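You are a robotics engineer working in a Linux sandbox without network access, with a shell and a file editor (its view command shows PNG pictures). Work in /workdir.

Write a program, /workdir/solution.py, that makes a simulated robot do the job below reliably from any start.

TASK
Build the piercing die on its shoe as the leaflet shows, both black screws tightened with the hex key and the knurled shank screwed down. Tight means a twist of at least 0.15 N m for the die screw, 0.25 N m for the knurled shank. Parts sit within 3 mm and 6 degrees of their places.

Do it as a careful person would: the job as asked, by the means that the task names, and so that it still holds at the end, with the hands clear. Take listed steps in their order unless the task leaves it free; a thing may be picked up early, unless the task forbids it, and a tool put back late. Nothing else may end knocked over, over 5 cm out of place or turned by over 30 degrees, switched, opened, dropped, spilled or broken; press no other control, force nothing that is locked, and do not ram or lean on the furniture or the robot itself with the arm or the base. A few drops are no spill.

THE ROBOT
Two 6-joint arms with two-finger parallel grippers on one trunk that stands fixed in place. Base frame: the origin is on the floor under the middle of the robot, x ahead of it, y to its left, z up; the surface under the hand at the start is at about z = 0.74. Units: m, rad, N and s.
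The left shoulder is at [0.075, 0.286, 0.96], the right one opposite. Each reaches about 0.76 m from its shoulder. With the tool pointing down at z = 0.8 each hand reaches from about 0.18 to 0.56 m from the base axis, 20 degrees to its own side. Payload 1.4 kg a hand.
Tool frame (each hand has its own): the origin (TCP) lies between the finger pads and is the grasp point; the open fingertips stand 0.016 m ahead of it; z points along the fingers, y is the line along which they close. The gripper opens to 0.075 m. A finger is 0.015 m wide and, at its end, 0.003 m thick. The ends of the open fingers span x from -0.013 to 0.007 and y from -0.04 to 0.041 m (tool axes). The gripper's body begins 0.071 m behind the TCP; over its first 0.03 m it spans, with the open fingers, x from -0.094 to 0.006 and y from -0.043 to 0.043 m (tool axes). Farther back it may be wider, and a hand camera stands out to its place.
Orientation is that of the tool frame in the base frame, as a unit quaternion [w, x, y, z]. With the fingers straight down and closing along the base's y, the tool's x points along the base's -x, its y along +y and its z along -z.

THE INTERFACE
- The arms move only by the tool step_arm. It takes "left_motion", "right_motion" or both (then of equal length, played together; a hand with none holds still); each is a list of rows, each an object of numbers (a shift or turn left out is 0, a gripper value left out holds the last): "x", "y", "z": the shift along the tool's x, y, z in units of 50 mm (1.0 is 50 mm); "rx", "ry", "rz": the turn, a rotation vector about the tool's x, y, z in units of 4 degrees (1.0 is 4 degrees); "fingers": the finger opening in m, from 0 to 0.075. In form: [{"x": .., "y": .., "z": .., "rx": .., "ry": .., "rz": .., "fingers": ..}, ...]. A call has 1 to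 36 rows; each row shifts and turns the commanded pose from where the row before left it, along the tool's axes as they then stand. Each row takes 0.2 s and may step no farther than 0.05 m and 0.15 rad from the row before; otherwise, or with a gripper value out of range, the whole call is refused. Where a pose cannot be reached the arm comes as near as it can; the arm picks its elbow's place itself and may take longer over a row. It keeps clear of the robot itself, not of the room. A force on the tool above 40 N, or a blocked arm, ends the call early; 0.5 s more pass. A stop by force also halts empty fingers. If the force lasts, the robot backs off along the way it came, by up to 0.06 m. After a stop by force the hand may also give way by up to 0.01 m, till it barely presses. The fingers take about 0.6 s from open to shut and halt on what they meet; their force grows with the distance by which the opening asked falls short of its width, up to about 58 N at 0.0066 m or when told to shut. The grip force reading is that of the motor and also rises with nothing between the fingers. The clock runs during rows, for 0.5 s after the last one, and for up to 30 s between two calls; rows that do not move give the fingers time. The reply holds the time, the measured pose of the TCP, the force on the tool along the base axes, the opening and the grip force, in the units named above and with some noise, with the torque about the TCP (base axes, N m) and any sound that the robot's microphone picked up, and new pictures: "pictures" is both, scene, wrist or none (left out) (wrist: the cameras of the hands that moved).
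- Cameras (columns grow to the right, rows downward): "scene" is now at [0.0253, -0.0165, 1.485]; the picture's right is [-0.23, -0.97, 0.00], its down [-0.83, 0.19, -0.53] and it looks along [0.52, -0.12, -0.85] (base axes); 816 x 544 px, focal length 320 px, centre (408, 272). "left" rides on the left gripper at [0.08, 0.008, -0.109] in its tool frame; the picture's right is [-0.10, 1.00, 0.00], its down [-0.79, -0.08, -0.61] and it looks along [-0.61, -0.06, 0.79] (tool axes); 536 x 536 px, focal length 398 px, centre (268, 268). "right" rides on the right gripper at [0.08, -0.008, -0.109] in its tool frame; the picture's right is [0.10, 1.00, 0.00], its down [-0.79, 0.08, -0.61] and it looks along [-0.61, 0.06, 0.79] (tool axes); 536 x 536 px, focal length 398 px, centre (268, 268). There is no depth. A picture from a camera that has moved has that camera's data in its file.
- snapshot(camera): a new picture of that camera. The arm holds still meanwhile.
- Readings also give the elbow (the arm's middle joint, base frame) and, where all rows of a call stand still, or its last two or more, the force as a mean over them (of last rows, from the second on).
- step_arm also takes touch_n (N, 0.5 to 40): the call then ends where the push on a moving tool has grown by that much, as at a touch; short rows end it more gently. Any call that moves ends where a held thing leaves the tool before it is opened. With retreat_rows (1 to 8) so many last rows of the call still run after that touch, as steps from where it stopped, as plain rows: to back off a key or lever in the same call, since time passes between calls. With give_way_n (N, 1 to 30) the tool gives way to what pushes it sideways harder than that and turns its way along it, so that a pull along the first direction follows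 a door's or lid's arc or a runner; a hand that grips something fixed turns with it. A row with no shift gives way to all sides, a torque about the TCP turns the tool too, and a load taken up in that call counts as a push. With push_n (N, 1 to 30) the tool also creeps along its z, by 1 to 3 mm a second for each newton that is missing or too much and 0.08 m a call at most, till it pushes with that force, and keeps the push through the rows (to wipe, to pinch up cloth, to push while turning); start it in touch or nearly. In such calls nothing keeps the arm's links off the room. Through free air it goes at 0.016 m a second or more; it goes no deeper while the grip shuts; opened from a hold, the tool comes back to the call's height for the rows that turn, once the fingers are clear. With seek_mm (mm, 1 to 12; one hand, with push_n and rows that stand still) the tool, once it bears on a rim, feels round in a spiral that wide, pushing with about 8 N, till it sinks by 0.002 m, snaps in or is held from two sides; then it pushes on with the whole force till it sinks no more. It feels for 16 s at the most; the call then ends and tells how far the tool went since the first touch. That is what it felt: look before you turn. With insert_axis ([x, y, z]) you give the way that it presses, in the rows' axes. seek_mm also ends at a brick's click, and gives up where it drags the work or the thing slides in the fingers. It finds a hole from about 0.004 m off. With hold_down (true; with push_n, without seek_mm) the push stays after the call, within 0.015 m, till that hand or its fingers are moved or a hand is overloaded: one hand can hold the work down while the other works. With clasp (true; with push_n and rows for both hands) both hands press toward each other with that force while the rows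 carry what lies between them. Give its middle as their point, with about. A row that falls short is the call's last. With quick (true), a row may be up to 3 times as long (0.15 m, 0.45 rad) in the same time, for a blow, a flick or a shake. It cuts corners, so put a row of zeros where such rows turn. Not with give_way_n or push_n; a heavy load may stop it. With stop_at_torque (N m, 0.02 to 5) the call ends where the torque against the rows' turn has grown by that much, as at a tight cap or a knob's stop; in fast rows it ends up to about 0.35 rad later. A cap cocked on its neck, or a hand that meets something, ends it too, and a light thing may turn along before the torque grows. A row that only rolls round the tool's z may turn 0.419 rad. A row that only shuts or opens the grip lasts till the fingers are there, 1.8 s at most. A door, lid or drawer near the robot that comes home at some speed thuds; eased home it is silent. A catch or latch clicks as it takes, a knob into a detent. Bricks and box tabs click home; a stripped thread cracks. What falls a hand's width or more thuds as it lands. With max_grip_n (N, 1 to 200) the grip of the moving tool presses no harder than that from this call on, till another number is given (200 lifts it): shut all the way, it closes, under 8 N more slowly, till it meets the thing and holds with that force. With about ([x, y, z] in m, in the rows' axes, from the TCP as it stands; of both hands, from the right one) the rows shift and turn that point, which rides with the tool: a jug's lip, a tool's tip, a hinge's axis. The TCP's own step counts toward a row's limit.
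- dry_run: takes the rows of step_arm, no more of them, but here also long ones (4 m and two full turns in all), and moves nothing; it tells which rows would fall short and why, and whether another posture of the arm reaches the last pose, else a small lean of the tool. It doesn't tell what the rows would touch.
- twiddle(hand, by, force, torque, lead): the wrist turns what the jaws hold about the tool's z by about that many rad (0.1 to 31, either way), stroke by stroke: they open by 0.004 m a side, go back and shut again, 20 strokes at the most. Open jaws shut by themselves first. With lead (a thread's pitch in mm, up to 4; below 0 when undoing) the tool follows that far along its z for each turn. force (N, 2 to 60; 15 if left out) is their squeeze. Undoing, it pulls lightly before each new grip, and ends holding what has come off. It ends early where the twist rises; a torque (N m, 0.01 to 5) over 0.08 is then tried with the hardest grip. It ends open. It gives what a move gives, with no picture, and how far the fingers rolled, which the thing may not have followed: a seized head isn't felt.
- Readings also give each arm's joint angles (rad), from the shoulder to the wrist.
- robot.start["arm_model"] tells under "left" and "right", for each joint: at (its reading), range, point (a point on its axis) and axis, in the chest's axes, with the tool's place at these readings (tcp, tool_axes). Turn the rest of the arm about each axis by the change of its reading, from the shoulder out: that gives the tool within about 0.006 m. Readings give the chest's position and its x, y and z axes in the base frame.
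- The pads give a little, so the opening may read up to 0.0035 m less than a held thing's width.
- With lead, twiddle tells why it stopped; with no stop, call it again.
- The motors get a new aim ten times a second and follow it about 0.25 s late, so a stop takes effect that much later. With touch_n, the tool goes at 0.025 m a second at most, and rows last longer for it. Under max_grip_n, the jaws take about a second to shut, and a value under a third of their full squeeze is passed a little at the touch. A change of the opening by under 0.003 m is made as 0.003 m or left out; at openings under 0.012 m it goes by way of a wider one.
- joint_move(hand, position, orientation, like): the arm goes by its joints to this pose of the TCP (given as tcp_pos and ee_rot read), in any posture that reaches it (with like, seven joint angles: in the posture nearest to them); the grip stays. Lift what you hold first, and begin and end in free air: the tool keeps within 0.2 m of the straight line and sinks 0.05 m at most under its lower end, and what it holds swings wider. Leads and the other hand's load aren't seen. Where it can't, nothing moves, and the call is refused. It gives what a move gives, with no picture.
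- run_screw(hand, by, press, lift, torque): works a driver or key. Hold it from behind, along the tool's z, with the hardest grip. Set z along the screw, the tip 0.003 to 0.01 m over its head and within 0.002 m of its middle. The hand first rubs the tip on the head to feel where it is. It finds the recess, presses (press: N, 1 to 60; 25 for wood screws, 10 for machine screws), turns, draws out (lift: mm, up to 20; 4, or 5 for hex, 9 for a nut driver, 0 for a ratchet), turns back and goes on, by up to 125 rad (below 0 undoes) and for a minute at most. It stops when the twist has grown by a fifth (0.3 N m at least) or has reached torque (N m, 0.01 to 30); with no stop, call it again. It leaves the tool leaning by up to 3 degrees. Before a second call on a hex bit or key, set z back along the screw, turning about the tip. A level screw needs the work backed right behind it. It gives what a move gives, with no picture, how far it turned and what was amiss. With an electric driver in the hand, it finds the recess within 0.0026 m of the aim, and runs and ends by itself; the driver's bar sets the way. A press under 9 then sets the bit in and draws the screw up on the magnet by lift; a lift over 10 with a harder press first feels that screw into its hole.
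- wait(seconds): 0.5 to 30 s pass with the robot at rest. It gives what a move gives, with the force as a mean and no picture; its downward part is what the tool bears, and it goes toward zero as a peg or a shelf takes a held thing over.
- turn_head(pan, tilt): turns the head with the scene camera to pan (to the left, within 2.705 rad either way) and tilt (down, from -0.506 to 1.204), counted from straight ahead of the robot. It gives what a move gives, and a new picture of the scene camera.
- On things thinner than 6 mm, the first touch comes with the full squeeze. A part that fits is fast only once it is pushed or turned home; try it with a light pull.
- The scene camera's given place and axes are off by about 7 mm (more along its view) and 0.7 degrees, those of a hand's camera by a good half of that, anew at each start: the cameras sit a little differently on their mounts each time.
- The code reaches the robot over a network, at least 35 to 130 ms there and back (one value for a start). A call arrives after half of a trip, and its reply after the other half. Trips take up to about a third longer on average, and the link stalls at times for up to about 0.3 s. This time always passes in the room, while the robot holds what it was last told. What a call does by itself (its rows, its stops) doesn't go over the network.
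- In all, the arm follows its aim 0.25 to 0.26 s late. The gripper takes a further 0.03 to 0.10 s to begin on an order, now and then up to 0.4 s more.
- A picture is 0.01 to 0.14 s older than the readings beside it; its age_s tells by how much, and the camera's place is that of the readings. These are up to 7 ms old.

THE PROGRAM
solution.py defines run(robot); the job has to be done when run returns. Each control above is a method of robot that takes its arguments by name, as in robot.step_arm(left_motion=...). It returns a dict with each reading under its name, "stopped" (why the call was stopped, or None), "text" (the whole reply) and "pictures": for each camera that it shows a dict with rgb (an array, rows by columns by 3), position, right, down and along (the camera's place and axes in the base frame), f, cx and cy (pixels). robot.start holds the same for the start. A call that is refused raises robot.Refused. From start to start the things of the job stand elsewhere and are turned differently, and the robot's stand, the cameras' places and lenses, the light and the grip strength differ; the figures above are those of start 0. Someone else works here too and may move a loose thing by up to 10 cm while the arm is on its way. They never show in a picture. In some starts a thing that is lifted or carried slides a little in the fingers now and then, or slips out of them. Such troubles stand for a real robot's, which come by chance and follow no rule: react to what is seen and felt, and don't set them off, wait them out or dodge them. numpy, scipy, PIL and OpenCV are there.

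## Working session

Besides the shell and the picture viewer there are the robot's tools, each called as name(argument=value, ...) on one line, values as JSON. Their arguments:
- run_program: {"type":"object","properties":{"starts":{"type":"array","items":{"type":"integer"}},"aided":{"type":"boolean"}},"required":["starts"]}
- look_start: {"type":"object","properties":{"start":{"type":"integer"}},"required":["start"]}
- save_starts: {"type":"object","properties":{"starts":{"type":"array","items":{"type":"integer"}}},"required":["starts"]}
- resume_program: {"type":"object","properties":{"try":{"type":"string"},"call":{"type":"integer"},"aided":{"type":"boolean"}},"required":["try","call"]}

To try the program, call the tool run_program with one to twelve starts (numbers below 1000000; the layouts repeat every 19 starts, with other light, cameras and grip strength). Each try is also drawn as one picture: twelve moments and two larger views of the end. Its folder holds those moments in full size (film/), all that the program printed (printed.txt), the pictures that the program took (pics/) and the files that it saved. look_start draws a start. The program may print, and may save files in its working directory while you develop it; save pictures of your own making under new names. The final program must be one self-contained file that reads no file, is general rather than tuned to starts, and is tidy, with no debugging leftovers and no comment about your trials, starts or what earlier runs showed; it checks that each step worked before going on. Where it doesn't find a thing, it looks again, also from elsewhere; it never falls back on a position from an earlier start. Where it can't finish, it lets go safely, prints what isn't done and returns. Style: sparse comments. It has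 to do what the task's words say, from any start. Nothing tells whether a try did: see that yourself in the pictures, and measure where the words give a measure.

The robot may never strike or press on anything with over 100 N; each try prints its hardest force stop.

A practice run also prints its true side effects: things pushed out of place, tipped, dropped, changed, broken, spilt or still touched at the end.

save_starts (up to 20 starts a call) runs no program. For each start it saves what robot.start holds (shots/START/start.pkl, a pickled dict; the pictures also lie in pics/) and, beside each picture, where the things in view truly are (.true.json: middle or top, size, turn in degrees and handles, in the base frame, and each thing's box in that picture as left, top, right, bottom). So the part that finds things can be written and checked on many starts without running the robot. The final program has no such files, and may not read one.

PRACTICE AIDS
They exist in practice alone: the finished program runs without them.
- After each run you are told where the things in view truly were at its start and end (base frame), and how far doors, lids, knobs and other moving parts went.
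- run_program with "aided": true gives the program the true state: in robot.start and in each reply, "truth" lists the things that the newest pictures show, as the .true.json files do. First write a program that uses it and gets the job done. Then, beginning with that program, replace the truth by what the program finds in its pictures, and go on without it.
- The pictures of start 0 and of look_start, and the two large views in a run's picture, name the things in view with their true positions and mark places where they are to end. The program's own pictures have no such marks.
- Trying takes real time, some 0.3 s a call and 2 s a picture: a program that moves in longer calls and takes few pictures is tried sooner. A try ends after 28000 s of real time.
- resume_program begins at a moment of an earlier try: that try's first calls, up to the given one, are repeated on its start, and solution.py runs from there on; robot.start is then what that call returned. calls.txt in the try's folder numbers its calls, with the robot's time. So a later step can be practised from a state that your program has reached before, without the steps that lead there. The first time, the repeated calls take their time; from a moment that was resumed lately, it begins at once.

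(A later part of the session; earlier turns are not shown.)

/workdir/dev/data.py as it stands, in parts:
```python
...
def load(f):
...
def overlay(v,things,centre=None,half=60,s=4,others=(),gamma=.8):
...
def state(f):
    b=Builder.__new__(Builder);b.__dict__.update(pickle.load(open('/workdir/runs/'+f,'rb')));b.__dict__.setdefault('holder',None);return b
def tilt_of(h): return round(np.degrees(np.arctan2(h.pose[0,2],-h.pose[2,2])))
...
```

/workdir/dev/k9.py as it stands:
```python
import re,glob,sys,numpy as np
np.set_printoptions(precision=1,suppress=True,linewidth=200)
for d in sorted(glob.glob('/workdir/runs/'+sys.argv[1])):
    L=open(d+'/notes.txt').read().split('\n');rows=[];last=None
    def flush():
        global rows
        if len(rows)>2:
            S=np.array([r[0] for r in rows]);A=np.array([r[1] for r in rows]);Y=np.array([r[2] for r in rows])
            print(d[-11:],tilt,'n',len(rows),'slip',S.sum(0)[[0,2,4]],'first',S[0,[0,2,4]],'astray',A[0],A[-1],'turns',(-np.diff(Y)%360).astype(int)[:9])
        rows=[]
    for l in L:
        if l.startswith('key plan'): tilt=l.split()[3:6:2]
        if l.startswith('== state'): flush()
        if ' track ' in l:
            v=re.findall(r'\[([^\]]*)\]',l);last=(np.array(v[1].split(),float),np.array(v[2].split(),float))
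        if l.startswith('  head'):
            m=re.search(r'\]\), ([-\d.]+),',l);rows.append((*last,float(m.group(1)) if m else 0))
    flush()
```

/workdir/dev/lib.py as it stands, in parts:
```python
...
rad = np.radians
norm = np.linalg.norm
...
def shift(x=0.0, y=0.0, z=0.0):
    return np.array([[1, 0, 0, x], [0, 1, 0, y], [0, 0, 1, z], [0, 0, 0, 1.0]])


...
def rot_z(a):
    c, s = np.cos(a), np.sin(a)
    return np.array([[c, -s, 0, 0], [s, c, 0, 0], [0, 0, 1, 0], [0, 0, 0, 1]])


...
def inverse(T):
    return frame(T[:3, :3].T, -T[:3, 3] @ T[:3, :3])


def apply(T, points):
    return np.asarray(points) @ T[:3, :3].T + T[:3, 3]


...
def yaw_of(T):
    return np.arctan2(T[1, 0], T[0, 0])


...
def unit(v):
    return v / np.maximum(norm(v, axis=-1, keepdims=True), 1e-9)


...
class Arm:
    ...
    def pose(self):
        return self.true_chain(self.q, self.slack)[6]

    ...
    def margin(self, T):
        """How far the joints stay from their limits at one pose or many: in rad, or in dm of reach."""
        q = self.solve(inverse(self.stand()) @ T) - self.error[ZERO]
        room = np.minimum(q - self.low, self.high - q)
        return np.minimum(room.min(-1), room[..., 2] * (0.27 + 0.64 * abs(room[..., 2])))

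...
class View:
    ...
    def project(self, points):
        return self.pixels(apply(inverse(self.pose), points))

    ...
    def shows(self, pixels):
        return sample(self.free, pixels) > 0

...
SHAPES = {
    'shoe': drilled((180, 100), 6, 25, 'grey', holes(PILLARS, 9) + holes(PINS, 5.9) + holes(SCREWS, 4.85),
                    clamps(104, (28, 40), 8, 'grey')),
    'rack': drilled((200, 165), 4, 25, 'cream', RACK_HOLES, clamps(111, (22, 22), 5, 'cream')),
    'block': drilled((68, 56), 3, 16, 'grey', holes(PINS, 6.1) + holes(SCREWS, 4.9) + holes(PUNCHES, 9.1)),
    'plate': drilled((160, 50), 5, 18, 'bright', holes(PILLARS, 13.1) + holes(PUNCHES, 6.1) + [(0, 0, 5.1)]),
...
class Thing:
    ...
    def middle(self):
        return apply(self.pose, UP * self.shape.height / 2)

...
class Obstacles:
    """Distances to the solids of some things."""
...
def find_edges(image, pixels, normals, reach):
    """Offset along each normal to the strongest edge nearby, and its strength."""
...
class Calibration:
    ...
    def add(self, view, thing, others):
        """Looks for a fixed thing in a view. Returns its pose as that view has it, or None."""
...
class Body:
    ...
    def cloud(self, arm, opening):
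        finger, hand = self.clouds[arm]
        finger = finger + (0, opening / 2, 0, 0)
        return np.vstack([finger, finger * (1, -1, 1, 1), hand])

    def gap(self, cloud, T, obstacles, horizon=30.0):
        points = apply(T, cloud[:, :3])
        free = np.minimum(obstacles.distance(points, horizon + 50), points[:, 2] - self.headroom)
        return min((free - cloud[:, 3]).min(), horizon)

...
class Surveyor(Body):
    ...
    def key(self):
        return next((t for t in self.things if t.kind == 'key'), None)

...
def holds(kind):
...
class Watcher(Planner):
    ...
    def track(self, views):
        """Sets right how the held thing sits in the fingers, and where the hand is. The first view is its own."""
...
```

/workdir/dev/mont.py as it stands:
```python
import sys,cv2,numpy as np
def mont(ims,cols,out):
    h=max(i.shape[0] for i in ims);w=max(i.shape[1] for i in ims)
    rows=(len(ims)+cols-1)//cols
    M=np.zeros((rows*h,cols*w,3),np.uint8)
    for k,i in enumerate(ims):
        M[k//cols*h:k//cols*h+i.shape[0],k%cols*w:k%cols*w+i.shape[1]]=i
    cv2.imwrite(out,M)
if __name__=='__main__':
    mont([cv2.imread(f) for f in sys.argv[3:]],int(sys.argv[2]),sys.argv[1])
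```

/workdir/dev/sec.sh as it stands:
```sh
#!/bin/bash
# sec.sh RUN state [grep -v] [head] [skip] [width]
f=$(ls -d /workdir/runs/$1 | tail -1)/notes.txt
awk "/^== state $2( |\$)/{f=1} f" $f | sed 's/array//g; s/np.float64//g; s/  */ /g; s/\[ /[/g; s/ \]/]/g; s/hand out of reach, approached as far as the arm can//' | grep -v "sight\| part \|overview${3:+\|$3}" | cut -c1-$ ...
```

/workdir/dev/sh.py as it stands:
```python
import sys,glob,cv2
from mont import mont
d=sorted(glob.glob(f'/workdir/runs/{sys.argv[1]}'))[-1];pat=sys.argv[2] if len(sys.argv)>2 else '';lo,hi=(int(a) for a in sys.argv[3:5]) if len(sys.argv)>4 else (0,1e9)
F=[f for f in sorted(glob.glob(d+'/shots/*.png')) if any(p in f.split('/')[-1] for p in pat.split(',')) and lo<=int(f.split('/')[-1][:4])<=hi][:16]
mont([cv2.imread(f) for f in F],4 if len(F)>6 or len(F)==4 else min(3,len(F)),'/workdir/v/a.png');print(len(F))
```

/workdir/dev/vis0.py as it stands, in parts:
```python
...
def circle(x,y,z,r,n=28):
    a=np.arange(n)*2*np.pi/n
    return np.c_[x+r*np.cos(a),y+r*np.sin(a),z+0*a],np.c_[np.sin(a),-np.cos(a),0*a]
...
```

```bash
cd /workdir && python dev/k9.py '049_*'; python dev/k9.py '050_*'
```

```text
/049_start0 ['right', '48.0'] n 23 slip [ 1.7 12.   2.9] first [-1.8  1.6 -0. ] astray [-0.2 -1.1 -0.8] [-0.7 -8.9 -0.9] turns [ 61  77   2 118   0  75  57 104  72]
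/049_start0 ['right', '48.0'] n 20 slip [14.5 -6.8 -1.9] first [ 2.8 -3.6 -0. ] astray [-1.2 -1.1 -0.1] [-0.9  0.8 -1.2] turns [102   5  96   0 119 121 120 120   0]
/049_start2 ['right', '8.0'] n 16 slip [-5.3  3.1  0. ] first [-4.6  2.5 -0.7] astray [ 0.1 -1.2 -0.7] [ 0.4 -1.3 -0.3] turns [ 93  83  81 120  26  94 120 113  67]
/049_start2 ['right', '8.0'] n 13 slip [0.1 0.2 0.2] first [ 0.1  0.  -0. ] astray [-0.2 -0.8 -0.3] [ 0.9 -1.2 -0.2] turns [111 120 120  59 121 120 120 120 120]
/049_start5 ['right', '16.0'] n 25 slip [1.8 0.8 1. ] first [ 0.3  1.  -0.2] astray [-0.4 -1.1 -0.1] [-0.8 -0.5  0.6] turns [ 74 119 120  84  96 121 119  88 122]
/049_start5 ['right', '16.0'] n 14 slip [ 1.5 -0.7  0.4] first [ 0.5 -0.3 -0.2] astray [-0.9 -0.   0. ] [-0.9  0.1  0. ] turns [121 117 103 120 116 121 119 114 117]
/049_start6 ['right', '48.0'] n 17 slip [-0.4  3.   1.6] first [-0.6  0.7 -0.3] astray [ 0.9 -2.3 -0.3] [ 1.  -6.  -1.7] turns [114 120 120 120 120  67 113  82  98]
/049_start6 ['right', '48.0'] n 15 slip [7.2 0.4 0.8] first [ 2.8 -1.  -0.9] astray [ 0.6 -1.5  0.8] [-0.2 -3.8  1.7] turns [104   2 119 120 120 120 121 119 121]
/049_start7 ['right', '32.0'] n 14 slip [ 5.2  1.2 -1.2] first [ 1.2 -0.6  0.1] astray [-0.8 -2.9  0.1] [-0.8 -1.4  1. ] turns [ 96 120 120 120 120  54  74 113 106]
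/049_start7 ['right', '32.0'] n 20 slip [ 4.7  3.4 -3.2] first [-0.1 -0.1  0.2] astray [-0.9 -1.1 -0.1] [ 0.3 -3.   1. ] turns [121  60 113  90  97  66  72  72  57]
/049_start8 ['right', '40.0'] n 13 slip [ 6.6  7.7 -2.5] first [ 1.   3.3 -1.6] astray [-0.4 -0.8  0. ] [-0.8 -1.2 -0. ] turns [110 120 120 119 121 120 120 120 119]
/049_start8 ['right', '40.0'] n 16 slip [ 7.9  6.3 -4.2] first [ 0.4 -0.4 -0.2] astray [-1.3 -0.6  0.4] [-1.3 -0.9 -0.2] turns [111 121  42  78 120 120  38  81  48]
050_start11 ['right', '48.0'] n 31 slip [ 2.7 10.3  6.7] first [-0.6  1.7  0.9] astray [-0.1  1.1 -0.1] [-1.5 -9.3 -4.6] turns [78 52 52  6 41 14 15 32  1]
050_start11 ['right', '48.0'] n 21 slip [ 6.4 -0.3 -0.5] first [ 1.6 -0.2 -2.8] astray [-1.9 -5.7 -1.3] [-2.1 -6.3 -1.2] turns [38 59 68  5 49 58 51 69 58]
050_start11 ['right', '48.0'] n 29 slip [11.7 -3.9  2.7] first [ 3.7 -2.6 -1.1] astray [-2.6 -0.3  0.5] [-2.1 -0.8 -0.5] turns [ 13   2   5   1   2   0 104  74  56]
050_start12 ['right', '48.0'] n 14 slip [ 7.4 10.2 -3. ] first [-2.8  3.6 -0.1] astray [-0.1 -3.8 -0.3] [-0.4 -2.7  1.2] turns [121 120 120 120 120 120  89  53  98]
050_start12 ['right', '48.0'] n 19 slip [2.6 4.6 1.5] first [-0.   2.3 -0.3] astray [ 0.4 -4.1 -0.2] [ 0.5 -9.1  0.3] turns [118 120  86  94 120  80  87  50  52]
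050_start13 ['right', '64.0'] n 15 slip [ 1.6 13.3  4. ] first [0.5 6.  1.5] astray [-2.   2.7  1.2] [-1.8 -0.1  2.2] turns [ 94 119 120 121   0 119   0 120 119]
050_start13 ['right', '64.0'] n 25 slip [  3.4  11.  -13.2] first [-1.   0.5  0.2] astray [-1.4 -0.4  0.9] [-1.4 -9.9  0.1] turns [ 54   0  60 115  67 112   1  68  56]
050_start14 ['right', '32.0'] n 18 slip [ 4.1 -2.8  2.7] first [ 0.2 -1.1 -0.3] astray [-1.4 -1.4 -0.2] [-1.6  0.1 -0.8] turns [ 76  69  66 105 120 120  77 103 120]
050_start14 ['right', '32.0'] n 18 slip [2.6 0.9 4.2] first [-0.1  0.4 -0.1] astray [-1.4 -0.8  0.2] [-1.8 -2.4  0.5] turns [101  84  95 120  48  72 120  83  97]
050_start15 ['right', '48.0'] n 27 slip [ 5.3  8.2 -4.2] first [-1.6  2.1  0.5] astray [ 0.1 -1.5 -2.1] [-0.1 -4.9 -8.3] turns [42 89 27 94  0 33  1 31 62]
050_start15 ['right', '48.0'] n 15 slip [10.7  2.7  1.5] first [ 5.6  4.2 -1.2] astray [-0.8 -0.7 -0.4] [-1.  -0.8 -0. ] turns [ 91  61  25  95 120 120 120 120 120]
050_start16 ['left', '48.0'] n 29 slip [6.3 6.7 0.9] first [-0.3  0.2 -0.7] astray [-0.9 -0.7 -1.3] [-4.9 -5.4  1.6] turns [ 74 121 121  85  52  41 107  52  29]
050_start16 ['left', '48.0'] n 31 slip [10.7 -5.1  2.4] first [ 0.6 -1.2 -2.1] astray [ 0.8 -1.6 -0.1] [-2.4 -5.6 -1.1] turns [28 56 19 36 40 18 16 46 57]
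/050_start9 ['right', '48.0'] n 24 slip [2.  5.3 5.1] first [-1.4  0.6  1.1] astray [-1.  -0.1 -0.2] [-0.4 -4.8  0.4] turns [ 75  40   2  72  17 103 120   5   0]
/050_start9 ['right', '48.0'] n 26 slip [8.4 0.9 1. ] first [-0.7 -0.6  0.3] astray [-0.9 -3.3  0.3] [-1.1 -3.9  1.8] turns [  6 107  73   0 110 118   0 121  71]
```

```bash
cd /workdir/dev && export OMP_NUM_THREADS=1 OPENBLAS_NUM_THREADS=1 && cat > d8.py <<'E'
from data import *
ims=[]
for run in ['050_start11','050_start13','050_start15','050_start16','050_start14','049_start2']:
    for f in sorted(glob.glob(f'/workdir/runs/{run}/shots/*track.pkl')):
        d=pickle.load(open(f,'rb'))
        if d['things'][0].kind=='key': break
    v=d['view'];t=d['things'][0];ims.append(overlay(v,[t],s=1))
    out=[]
    for z in (10,25,40,55,70,85):
        c=apply(t.pose,[(0,0,z),(0,0,z+1)]);p=v.project(c);n=unit(p[1]-p[0])[::-1]*(-1,1);D=apply(inverse(v.pose),c[0])[2]
        r=3.1*v.f/D
        if not v.shows(np.array([p[0]+n*r*1.3,p[0]-n*r*1.3])).all(): continue
        o,s=find_edges(v.image,np.array([p[0]+n*r,p[0]-n*r]),np.array([n,-n]),3)
        out.append(f'{z}:{(2*r+o.sum())*D/v.f:.2f}@{D:.0f}')
    print(run,out)
mont(ims,3,'/workdir/v/a.png')
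E
python d8.py
```

```text
050_start11 ['25:5.76@134', '40:5.68@135', '55:5.76@136', '70:5.90@137', '85:5.70@138']
050_start13 ['40:5.36@125', '55:5.49@128', '70:6.70@132', '85:6.45@135']
050_start15 ['10:5.99@152', '25:5.97@151', '40:5.97@150', '55:5.95@149', '70:5.90@148', '85:5.90@147']
050_start16 ['25:6.01@144', '40:5.92@143', '55:5.94@141', '70:5.77@140', '85:5.87@139']
050_start14 ['10:6.04@165', '25:6.01@159', '40:6.08@154', '55:5.94@149', '70:5.97@143', '85:5.87@138']
049_start2 ['10:5.73@221', '25:5.57@211', '40:5.65@200', '55:6.09@190', '70:6.68@179', '85:7.64@168']
```

View /workdir/v/a.png

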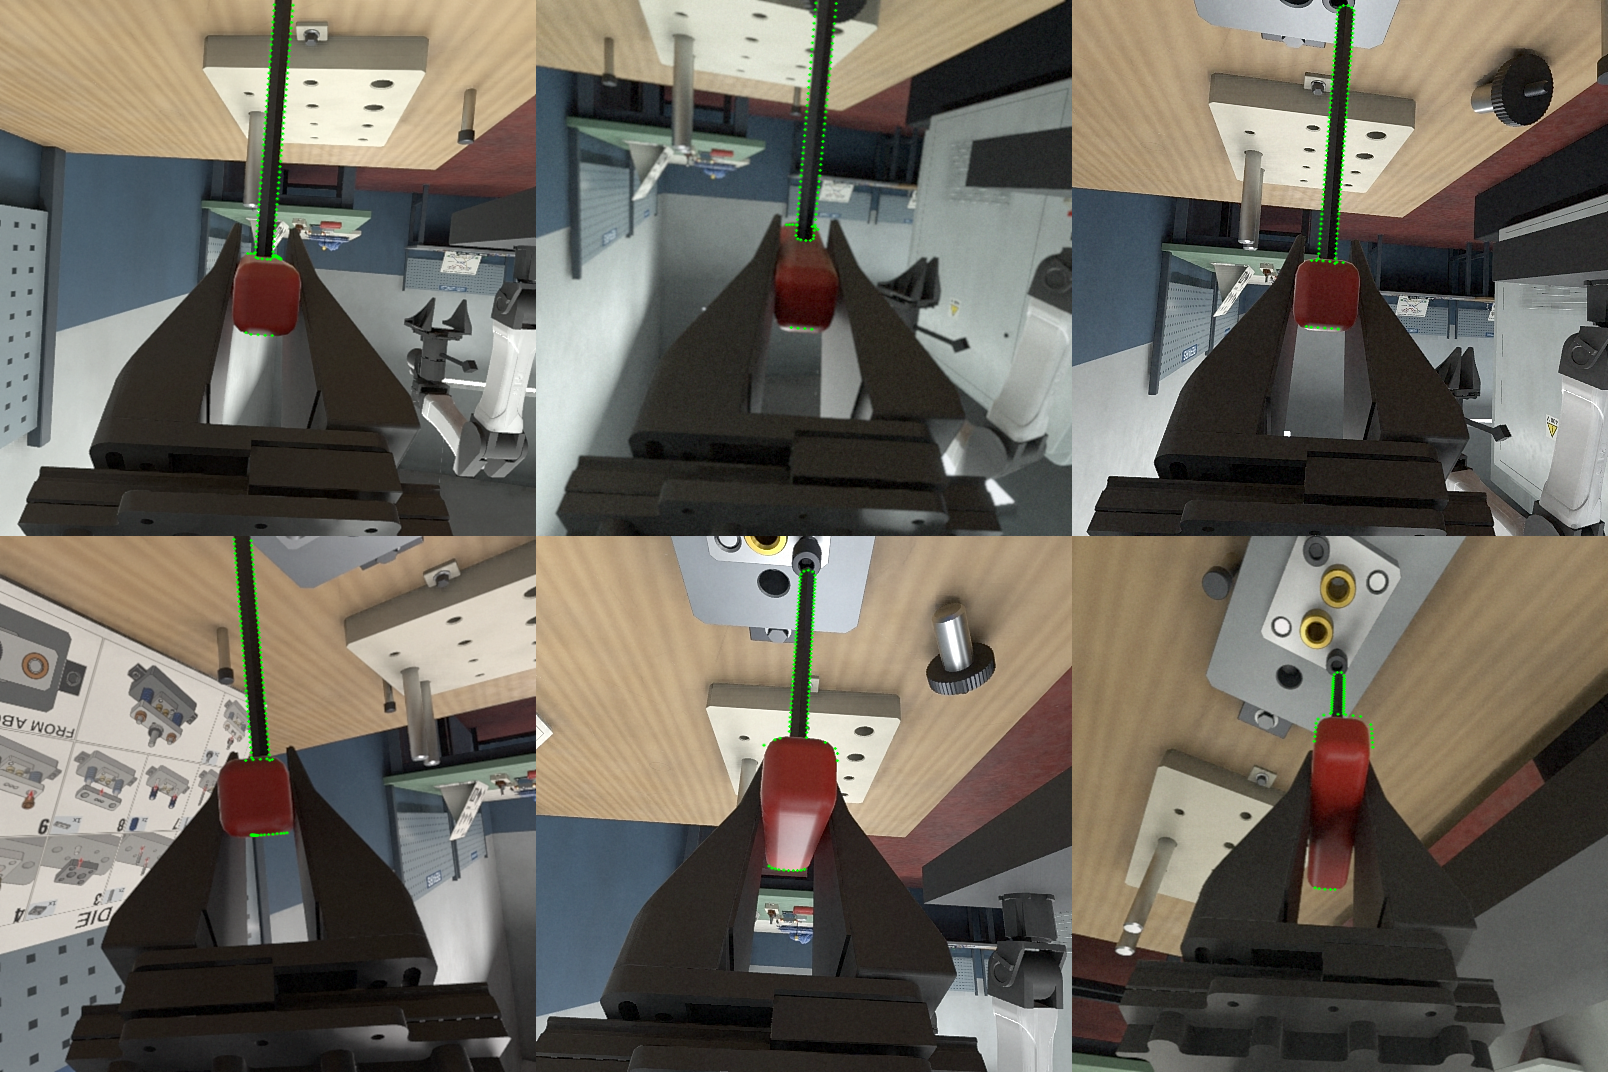

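```bash
cd /workdir && dev/sec.sh 050_start12 1395 'wide\|host\|settle\|lag' 34 1 190; cd dev; python sh.py 050_start12 spot 1395 1700
```

```text
== state 1395 fit a bush
bush plan right 1.13 1.95 tilt 32 [-4.56 0. 34.12] drop 6 [657.07 -372.35 13.5] to [498.76 -137.63 75.]
 spot bush q -3.04 1.0 share 0.0 190 [-11. -11. 0.] 
LOST the bush is not where it was
sweep 71 12 4 0
bush plan right 0.71 1.81 tilt 16 [-1.59 0. 32.99] drop 6 [586.2 -307.84 13.5] to [498.76 -137.63 75.]
 spot bush q 2.33 1.0 share 0.5 169 [-0.5 0. 0.] [0.46 -0.08 0.34 -0.18]
 miss [-0.32 0.37 0.28]
 grip 28.8 30.0 [-0.54 0.01 1.02 0.27 -0.35 -0.1]
 vantages 100 [(0, 157, -147, 48), (1, 301, 133, 16)]
 track 2 0.48 172 [-0.41 0.48 -0.56] slip [1.34 -0.36 0.13 0.05 -1.44 -0.01] arm [-0.03 1.11 0.02] [0.43 0.34 0.49]
 miss [0.53 -0.27 -0.36]
 down 1.35 -1 [-0.93 -0.5] F [0.6 -0.1 1.3] -1.5
 inspect bush 0.64 166 [0.15 0.08 1.38] 0.16 [0.64, 0.68, 0.35, 0.3, 0.28, 0.27] (([9.24, 19.63, 0.5]), 156.0, 0)
== state 1481 fit a bush
bush plan right 21.12 2.47 tilt -40 [5.14 0. 30.13] drop 6 [673.57 -506.41 13.5] to [503.26 -21.72 75.]
 tight path -7.77 right [499.37 -136.75 166.44] [671.07 -501.76 53.] -7.49
 spot bush q 2.56 1.0 share 0.47 126 [7.5 -2.5 0.] [0.17 0.02 -1.26 0.06]
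 miss [0.78 1.92 -6.63]
 grip 4.2 30.0 [7.45 -2.65 -2.27 0.92 2.64 0.98]
LOST the bush did not come between the fingers
 STOP right stopped in row 20 (right hand): the force on the tool passed its limit at 40 N (the readings are from after the stop); the commanded pose is now the measured one [] [-2.9 1.1 -6.
 STOP right stopped in row 4 (right hand): the force on the tool passed its limit at 44 N (the readings are from after the stop); the commanded pose is now the measured one [] [12.4 -4.1 -7.
 STOP right stopped in row 3 (right hand): the force on the tool passed its limit at 44 N (the readings are from after the stop); the commanded pose is now the measured one [] [5.7 -1.5 -0.6
sweep 55 10 8 0
bush plan right 3.64 2.42 tilt 56 [-9.1 0. 33.76] drop 3 [690.48 -505.93 13.5] to [503.26 -21.72 75.]
 spot bush q 2.36 1.0 share 0.62 85 [3. -1.5 0.] [0.7 0.22 0.13 -0.04]
 tight path -15.03 right [548.46 -527.53 225.54] [685.93 -498.05 53.76] -6.21
TROUBLE no clear path
bush plan right 4.79 2.42 tilt 56 [-9.1 0. 33.76] drop 3 [694.53 -507.1 13.56] to [503.26 -21.72 75.]
 spot bush q 2.39 0.98 share 0.6 98 [-3.5 1. 0.] [0.15 -0.35 -0.04 -0.05]
 tight path -16.88 right [611.56 -440.89 170.84] [690. -499.21 53.82] -7.87
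TROUBLE no clear path
bush plan right 3.87 2.42 tilt 56 [-9.1 0. 33.76] drop 3 [691.26 -506.63 13.55] to [503.26 -21.72 75.]
10
```

View /workdir/v/a.png

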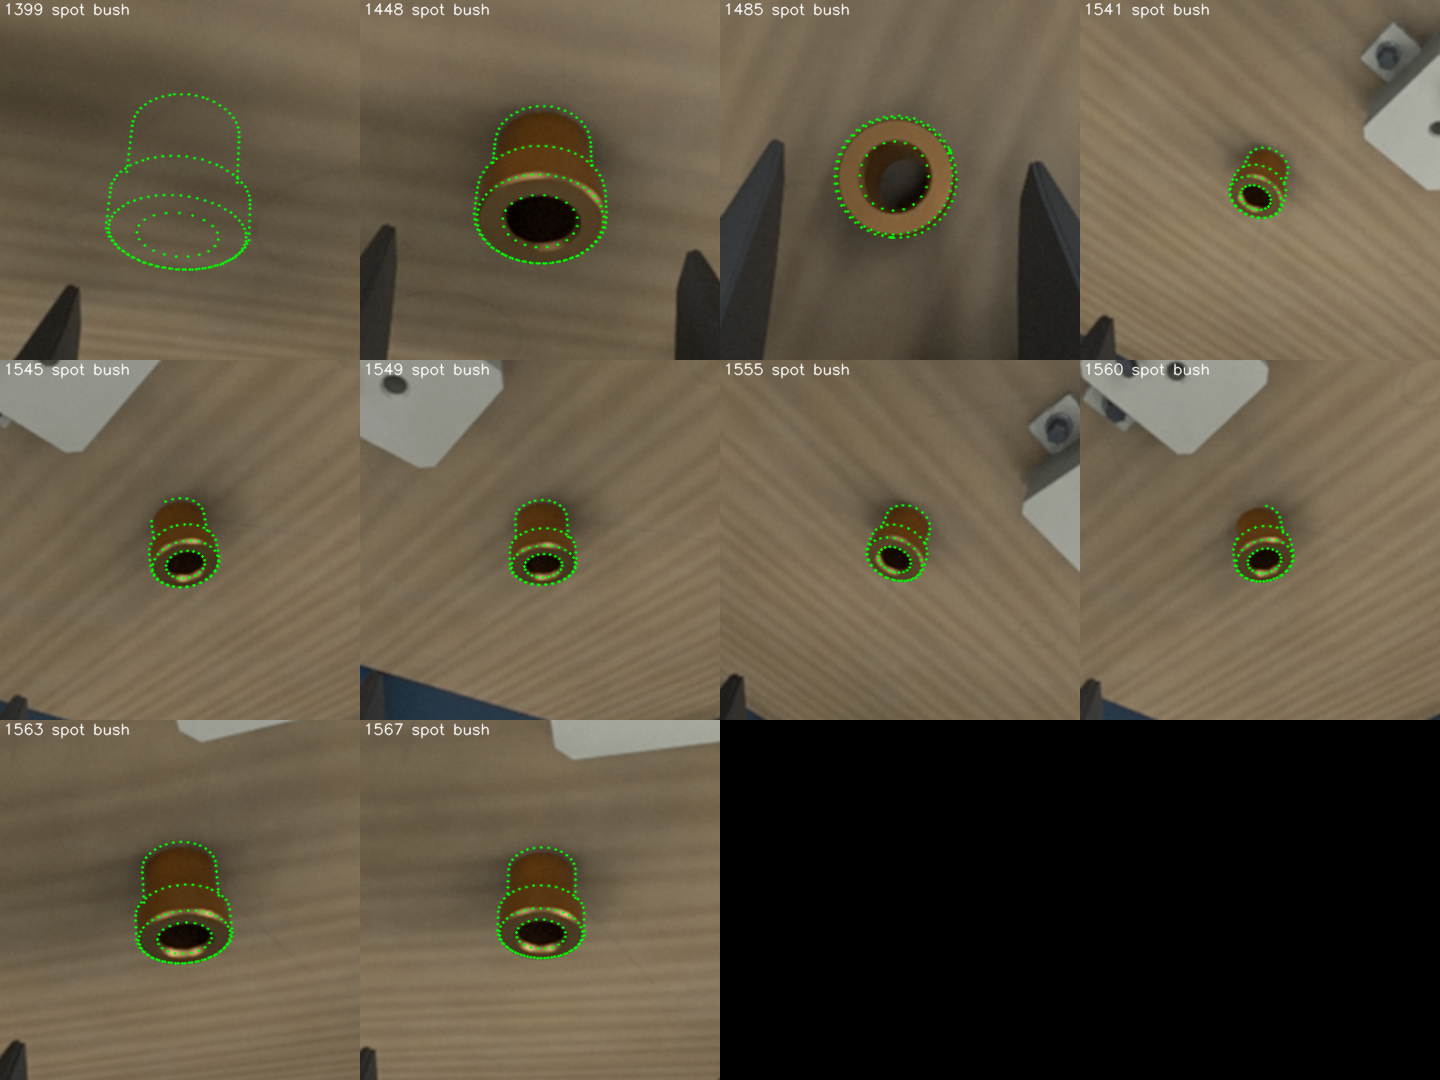

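```bash
cd /workdir/dev && export OMP_NUM_THREADS=1 OPENBLAS_NUM_THREADS=1 && ls ../runs/050_start12 ../runs/050_start12/film; cat > d8.py <<'E'
from data import *
b=state('050_start12/state1481.pkl')
print(b.leaflet.pose[:3,3],np.degrees(yaw_of(b.leaflet.pose)),b.bench)
for t in b.things: print(t.kind,t.middle.round(),end='; ')
v=b.scene
im=v.rgb[:,:,::-1].copy();im=cv2.resize(im,None,fx=2,fy=2)
for s in b.leaflet.shape.solids:
    for p in v.project(apply(b.leaflet.pose,b.leaflet.shape.skin)): cv2.circle(im,(int(p[0]*2),int(p[1]*2)),1,(0,255,0),-1)
cv2.imwrite('/workdir/v/a.png',im)
E
python d8.py; grep -n "leaflet" ../runs/050_start12/notes.txt | head
```

```text
../runs/050_start12:
calls.txt
film
film.png
log.pkl
notes.txt
pics
printed.txt
shots
solution.py
state1119.pkl
state1181.pkl
state1223.pkl
state1265.pkl
state1312.pkl
state1359.pkl
state1395.pkl
state1481.pkl
state1567.pkl
state191.pkl
state230.pkl
state265.pkl
state296.pkl
state331.pkl
state369.pkl
state402.pkl
state463.pkl
state479.pkl
state746.pkl

../runs/050_start12/film:
00_0s.png
01_43s.png
02_97s.png
03_202s.png
04_331s.png
05_524s.png
06_721s.png
07_889s.png
08_1096s.png
09_1499s.png
10_1850s.png
11_2093s.png
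[697.94 -19.     1.79] -12.903204844549244 [[ 253.93 -667.65]
 [ 903.35 -697.84]
 [ 955.53  502.24]
 [ 306.11  532.43]]
trunk [  0.   0. 400.]; shoe [501. -80.  12.]; rack [493. 201.  12.]; key [ 592. -463.   64.]; leaflet [698. -19. 134.]; stand [ 596. -464.   13.]; plate [500. -80.  84.]; block [501. -80.  33.]; shank [602. -75.  19.]; spring [ 499. -138.   50.]; spring [503. -22.  50.]; bush [ 674. -506.   14.]; button [501. -67.  38.]; button [501. -92.  38.]; pillar [ 499. -138.   60.]; pillar [503. -22.  60.]; punch [632. 208.  24.]; punch [346. -49.  24.]; pin [ 482. -102.   22.]; pin [520. -57.  22.]; screw [ 518. -103.   34.]; screw [484. -56.  35.]; bush [ 499. -138.   88.]; 37:leaflet 0.6 1210 [ 0.02 -0.8   1.79  0.64]
```

View /workdir/v/a.png

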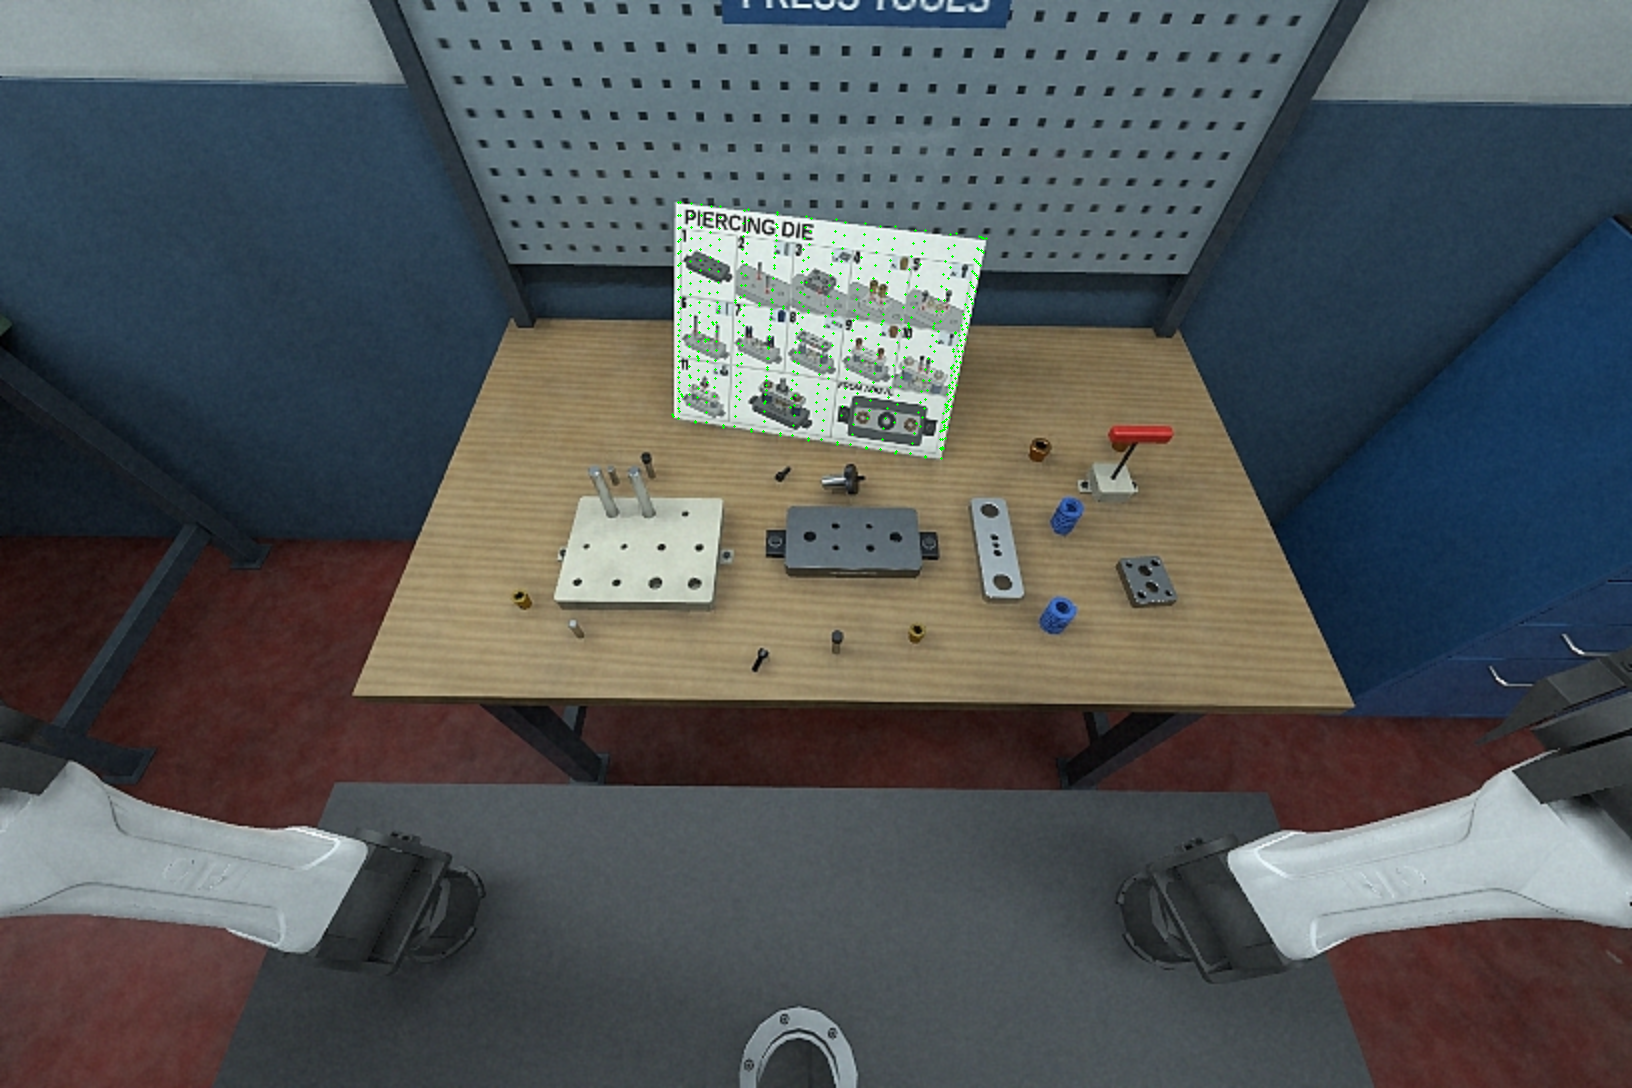

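```bash
cd /workdir/dev && export OMP_NUM_THREADS=1 OPENBLAS_NUM_THREADS=1 && cat > d8.py <<'E'
from data import *
b=state('050_start12/state1481.pkl')
for t in b.things: t.shape=SHAPES[t.kind]
bush=[t for t in b.things if t.kind=='bush' and not t.firm][0]
arm=b.arms[1];H=holds('bush');key=Obstacles([b.key,b.stand])
res=[]
for i,h in enumerate(H):
    P=np.array([bush.pose@rot_z(rad(a))@h.pose for a in range(0,360,5)])
    m=np.minimum(arm.margin(P),arm.margin(shift(z=22)@P))
    for a in np.nonzero(m>0.0)[0]:
        c=b.cloud(arm,h.width+10)
        g=min(b.gap(c,shift(z=z)@P[a],key) for z in (0,22))
        res.append((round(g,1),round(m[a],2),tilt_of(h),h.width,h.pinch,round(h.cost,1),round(np.degrees(np.arctan2(P[a][1,2],P[a][0,2]))),round(np.degrees(np.arccos(-P[a][2,2]))),round(P[a][2,1],2)))
res.sort(reverse=True)
seen=set()
for r in res:
    if (r[2],r[6]) not in seen: seen.add((r[2],r[6]));print(r)
    if len(seen)>22: break
print(np.degrees(np.arctan2(*(bush.middle-arm.base)[1::-1])),norm((bush.middle-arm.base)[:2]),np.degrees(np.arctan2(*(b.key.middle-arm.base)[1::-1])),norm((b.key.middle-arm.base)[:2]))
E
python d8.py
```

```text
(np.float64(3.9), np.float64(0.0), 56, np.float64(30.0), (4, 0, 14), np.float64(4.3), -70, 56, np.float64(0.0))
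(np.float64(3.5), np.float64(0.02), 52, np.float64(30.0), (-3, 0, 3), np.float64(1.6), -65, 52, np.float64(0.0))
(np.float64(1.9), np.float64(0.03), 48, np.float64(30.0), (-3, 0, 3), np.float64(1.6), -60, 48, np.float64(0.0))
(np.float64(1.2), np.float64(0.13), 52, np.float64(30.0), (-3, 0, 3), np.float64(1.6), -60, 52, np.float64(0.0))
(np.float64(0.9), np.float64(0.13), 56, np.float64(30.0), (1.5, 0, 11), np.float64(1.6), -65, 56, np.float64(0.0))
(np.float64(0.7), np.float64(0.01), 40, np.float64(30.0), (4, 0, 14), np.float64(4.6), 5, 40, np.float64(0.0))
(np.float64(-0.5), np.float64(0.05), 40, np.float64(30.0), (4, 0, 14), np.float64(4.6), 0, 40, np.float64(0.0))
(np.float64(-1.0), np.float64(0.11), 48, np.float64(30.0), (-3, 0, 3), np.float64(1.6), -55, 48, np.float64(0.0))
(np.float64(-1.5), np.float64(0.25), 56, np.float64(30.0), (0, 0, 8), np.float64(1.6), -60, 56, np.float64(0.0))
(np.float64(-3.0), np.float64(0.07), 52, np.float64(30.0), (-3, 0, 3), np.float64(1.6), 25, 52, np.float64(0.0))
(np.float64(-3.4), np.float64(0.23), 52, np.float64(30.0), (-3, 0, 3), np.float64(1.6), -55, 52, np.float64(0.0))
(np.float64(-5.6), np.float64(0.36), 60, np.float64(30.0), (4, 0, 14), np.float64(4.3), -60, 60, np.float64(0.0))
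(np.float64(-5.6), np.float64(0.23), 60, np.float64(30.0), (4, 0, 14), np.float64(4.3), -65, 60, np.float64(0.0))
(np.float64(-5.6), np.float64(0.09), 60, np.float64(30.0), (4, 0, 14), np.float64(4.3), -70, 60, np.float64(0.0))
(np.float64(-6.0), np.float64(0.19), 48, np.float64(30.0), (-3, 0, 3), np.float64(1.6), -50, 48, np.float64(0.0))
(np.float64(-6.5), np.float64(0.0), 60, np.float64(30.0), (4, 0, 14), np.float64(4.3), 35, 60, np.float64(0.0))
(np.float64(-6.8), np.float64(0.17), 56, np.float64(30.0), (-3, 0, 3), np.float64(1.6), 25, 56, np.float64(0.0))
(np.float64(-6.9), np.float64(0.36), 56, np.float64(30.0), (1.5, 0, 11), np.float64(1.6), -55, 56, np.float64(0.0))
(np.float64(-6.9), np.float64(0.06), 48, np.float64(30.0), (-3, 0, 3), np.float64(1.6), 20, 48, np.float64(0.0))
(np.float64(-7.2), np.float64(0.08), 40, np.float64(30.0), (-3, 0, 3), np.float64(1.6), -5, 40, np.float64(0.0))
(np.float64(-7.5), np.float64(0.29), 56, np.float64(30.0), (0, 0, 8), np.float64(1.6), 20, 56, np.float64(0.0))
(np.float64(-7.9), np.float64(0.04), 56, np.float64(30.0), (-3, 0, 3), np.float64(1.6), 30, 56, np.float64(0.0))
(np.float64(-8.1), np.float64(0.19), 52, np.float64(30.0), (0, 0, 8), np.float64(1.6), 20, 52, np.float64(0.0))
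-18.593279228351953 647.3613576589495 -16.99968477504437 556.6910694456518
```

```bash
cd /workdir && dev/sec.sh 050_start16 1628 'wide\|host\|settle\|lag' 26 1 170;  dev/sec.sh 050_start11 481 'wide\|host\|settle\|lag' 8 1 170; grep " part " runs/050_start16/notes.txt | tail -8; cd dev; python sh.py 050_start16 spot 1628 1850
```

```text
== state 1628 put the key back
== state 1628 fit a pillar
pillar plan left 0.42 0.4 tilt 0 [-3. 0. 58.] drop 0 [381.63 478.56 61.] to [353.14 140.56 5.5]
 spot pillar q 0.21 0.66 share 0.58 98 [0. 2. 0.] [-0.79 -0.98 0.27 -0.11]
LOST the pillar is not where it was
sweep 66 10 0 0
pillar plan left 0.42 0.4 tilt 0 [-3. 0. 58.] drop 0 [382.13 478.06 61.] to [353.14 140.56 5.5]
 spot pillar q 0.2 0.66 share 0.49 98 [-0.5 2. 0.] [-0.81 -0.47 0.4 -0.01]
LOST the pillar is not where it was
sweep 66 9 0 0
pillar plan left 0.42 0.4 tilt 0 [-3. 0. 58.] drop 0 [381.63 479.06 61.] to [353.14 140.56 5.5]
 spot pillar q 0.25 0.66 share 0.49 97 [0. 1.5 0.] [-0.95 -1.15 0.22 -0.09]
LOST the pillar is not where it was
sweep 66 8 1 0
pillar plan left 0.42 0.4 tilt 0 [-3. 0. 58.] drop 0 [382.13 478.06 61.] to [353.14 140.56 5.5]
 spot pillar q 0.41 0.67 share 0.47 98 [-2. 1.5 0.] [-0.13 0.06 0.29 -0.08]
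 miss [-0.81 0.25 0.11]
 grip 15.1 16.0 [-0.08 0.38 0.57 0.01 -0.01 -0.16]
 vantages 100 [(0, 229, -124, 70), (1, 294, -53, 17)]
 track 2 0.89 91 [0.73 1.49 0.6] slip [-0.8 -0.19 -1.31 0.13 -0.65 0.01] arm [-0.18 0.45 -0.74] [0.31 0.32 0.41]
 miss [0.65 -0.75 -0.12]
 down 0.04 -1 [0.2 1.53] F [-1.5 1.2 2.4] -0.6
 inspect pillar 0.76 164 [-0.1 0.11 -0.74] -0.03 [0.76, 0.69, 0.68, 0.64, 0.61, 0.58] (([4.86, -8.56, -0.5]), 29.0, 0)
== state 1760 fit a pillar
pillar plan left 0.44 0.4 tilt 0 [-3. 0. 58.] drop 0 [380.37 528.54 61.] to [349.75 256.51 5.5]
 spot pillar q -0.19 0.62 share 0.7 99 [-1.5 2. 0.] [0.08 -0.48 -0.13 -0.46]
== state 481 fit a screw
screw plan left 0.79 0.44 tilt -72 [13.29 0. 11.16] drop 0 [333.11 -113.45 6.13] to [310.13 14.87 3.86]
 spot screw q -1.92 0.33 share 0.03 32 [20.97 -19.47 0.] [0.46 -0.24 0.02 -0.13]
LOST the screw is not where it was
sweep 47 7 0 0
screw plan right 3.09 2.92 tilt 64 [-9.23 0. 32.67] drop 0 [292.78 -178.9 6.13] to [471.54 -342.25 24.5]
 spot screw q 1.6 1.0 share 0.64 70 [-0.5 1.5 0.] [0.03 -0.07 -0.24 -0.72]
 miss [0.49 0.26 -2.97]
  part pillar [380.87 527.54  61.  ] 0 2.17 2089 5.41
  part punch [418.49 528.28  23.5 ] 0 1.65 607 5.66
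  part pillar [381.63 479.06  61.  ] 0 1.82 1610 3.9
  part pillar [379.87 529.54  61.  ] 0 1.59 1373 3.91
  part punch [417.42 529.35  23.5 ] 0 1.91 691 4.55
  part pillar [380.37 528.54  61.  ] 0 1.86 1791 4.53
  part pillar [382.13 478.06  61.  ] 0 1.51 1283 3.38
  part punch [417.35 527.49  23.5 ] 0 1.84 671 4.0
8
```

View /workdir/v/a.png

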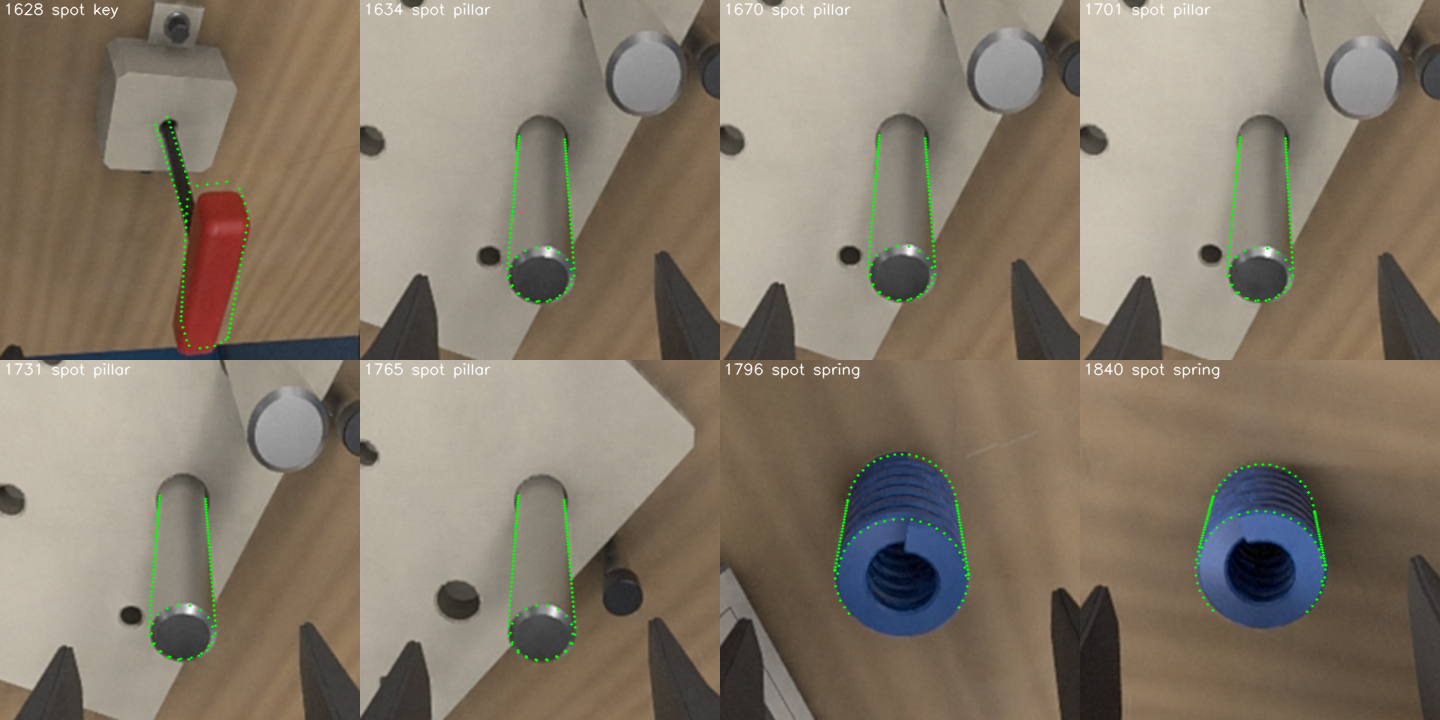

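```bash
cd /workdir && dev/sec.sh 050_start11 2182 'wide\|settle\|lag' 40 1 170;  dev/sec.sh 050_start14 1050 'wide\|settle\|lag' 40 1 150
```

```text
== state 2182 
 vantages 2 [(1, 559, 113, 10), (1, 576, 115, 11)]
 host right 0.0 0 [0. 0. 0. 0. 0. 0.] [2. 2. 2.]
 host left 0.58 53 [1.26 1.79 -4.51 -0.02 -0.08 0.] [1.1 1.86 0.59]
 host left 0.83 52 [0.86 1.37 -2.38 -0.07 -0.08 -0.] [1.01 1.8 0.57]
 track 3 0.76 193 [-0.23 -3.32 0.62] slip [-0.65 -0.02 0.99 -0. -1.03 -0.02] arm [-4.49 0.93 0.64] [2. 0.61 0.46]
 miss [6.89 -2.23 4.01]
 miss [11.5 -5.25 2.76]
 miss [10.93 -2.35 1.76]
TROUBLE the right hand does not get to its place
 vantages 3 [(1, 584, 111, 12), (1, 589, 99, 10)]
 host right 0.0 0 [0. 0. 0. 0. 0. 0.] [2. 2. 2.]
 host left 0.39 51 [-1.25 -0.76 1.23 -0.02 0.01 -0.] [3.5 3.5 3.5]
 host left 0.77 31 [0.57 0.95 -3.28 -0.05 -0.01 0.] [0.86 1.95 0.57]
 track 3 0.93 193 [-1.1 -0.22 1.11] slip [-0.05 0.06 0.08 0.08 0.03 0.04] arm [-4.59 0.97 0.69] [2. 0.78 0.62]
 miss [7.07 -3.28 4.19]
 miss [10.44 -3.14 0.37]
 miss [8.72 -1.09 -2.48]
 down -3.33 -1 [-27.34 11.45] F [2.5 -0.3 10.] -0.4
 spot key q -2.88 0.48 share 0.16 83 [9. -9.5 0.] [-0.26 -0.12 -0.04 -0.05]
LOST the key is not where it was
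sweep 60 10 8 0
sweep 188 22 23 0
sweep 531 36 95 4
sweep 548 36 115 0
== state 2601 put the key back
sweep 531 36 118 0
GAVE UP no key is within reach
== state 2725 
== state 1050 
 vantages 64 [(1, 482, 130, 18), (1, 445, 99, 13)]
 host right 0.69 29 [-0.68 1.85 -1.43 0.01 0.05 0.04] [0.52 1.37 1.4]
 host left 0.71 58 [0.1 1.92 -1.89 -0.13 -0.1 0.] [1.29 1.48 0.74]
 host left 0.7 61 [-1.82 0.66 -2.09 -0.12 0.02 -0.] [0.6 1.89 0.62]
 track 3 0.82 236 [2.18 -5.29 1.06] slip [-0.71 0. 0.45 0.03 -0.86 0.16] arm [0.74 0.99 1.22] [0.86 0.35 0.47]
 miss [0.2 -0.71 -0.26]
 down 17.38 12.7 [-1.22 0.78] F [4.1 0.9 10.1] -0.9
 host right 0.53 47 [-1.32 -0.07 1.54 -0.04 0.01 0.03] [0.35 1.26 1.2]
 host left 0.65 60 [-1.02 0.86 -2.59 -0.08 0.02 -0.] [0.6 1.89 0.63]
 host left 0.55 56 [0.32 2.37 -3.7 -0.05 -0.03 0.] [1.26 1.51 0.76]
 track 3 0.85 225 [1.1 3.81 0.88] slip [0.49 0. -0.69 -0. 0.28 -0.06] arm [2.09 3.52 1.83] [0.87 0.29 0.45]
 foot [1.88 2.09 -2.35]
 PECK 0.0 0.0 inf
 host right 0.64 33 [-0.42 -1.66 1.95 -0.02 0.05 0.06] [0.38 1.21 1.21]
 host left 0.69 58 [0.52 2.67 -3.56 -0.04 -0.05 0.01] [1.26 1.48 0.75]
 host left 0.69 61 [-2.09 0.97 -3.26 -0.08 0.02 -0.] [0.58 1.89 0.64]
 track 3 0.84 231 [0.37 3.59 -1.13] slip [0.16 -0. -0.27 0.02 0.15 -0.01] arm [1.23 4.04 -0.04] [0.84 0.3 0.45]
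 miss [-0.62 0.11 -1.11]
 down 16.07 10.54 [-2.87 -0.48] F [0.9 1. 9.9] -0.1
 host right 0.51 41 [-0.92 1.72 -1.13 -0. 0.08 0.09] [0.36 1.39 1.33]
 host left 0.63 57 [-0.66 0.84 -2.83 -0.05 0.02 0.01] [0.59 1.88 0.64]
 host left 0.55 55 [0.21 1.78 -1.85 -0.07 -0.08 0.01] [1.3 1.49 0.76]
 track 3 0.77 216 [-1.25 -0.15 4.81] slip [-0.02 0.01 -0.03 0.11 0.55 -0.1] arm [0.38 2.99 4.68] [0.94 0.29 0.64]
 foot [0.73 -3.16 -3.89]
 PECK -0.0 0.0 inf
 miss [0.31 0.16 -0.48]
 down 17.01 12.45 [-4.93 -2.09] F [3.7 -0.2 8.9] 0.7
 host right 0.52 44 [-0.52 1.48 -1.24 0.04 -0.01 -0.01] [0.35 1.3 1.22]
 host left 0.59 56 [-0.26 1.9 -3.11 -0.07 -0.1 -0.] [1.27 1.51 0.76]
 host left 0.63 60 [-1.1 0.69 -2.87 -0.08 0.02 -0.01] [0.59 1.88 0.63]
 track 3 0.81 227 [0.05 1.35 2.25] slip [0.02 -0.01 -0.14 0.1 0.61 -0.08] arm [1.67 4.26 2.07] [0.89 0.29 0.48]
 foot [-1.31 0.62 -2.13]
 PECK -0.41 1.75 inf
 miss [1.25 -0.4 -0.28]
 miss [-1.28 0.13 -2.71]
 miss [0.53 -0.26 -1.58]
 down 15.75 10.62 [-4.29 -0.3] F [1.4 0.5 9.5] 0.1
 host right 0.53 45 [-1. 1.57 -0.8 0.02 -0.01 -0.01] [0.35 1.33 1.26]
 host left 0.54 57 [-0.47 0.87 -2.38 -0.1 0.03 -0.] [0.59 1.88 0.63]
```

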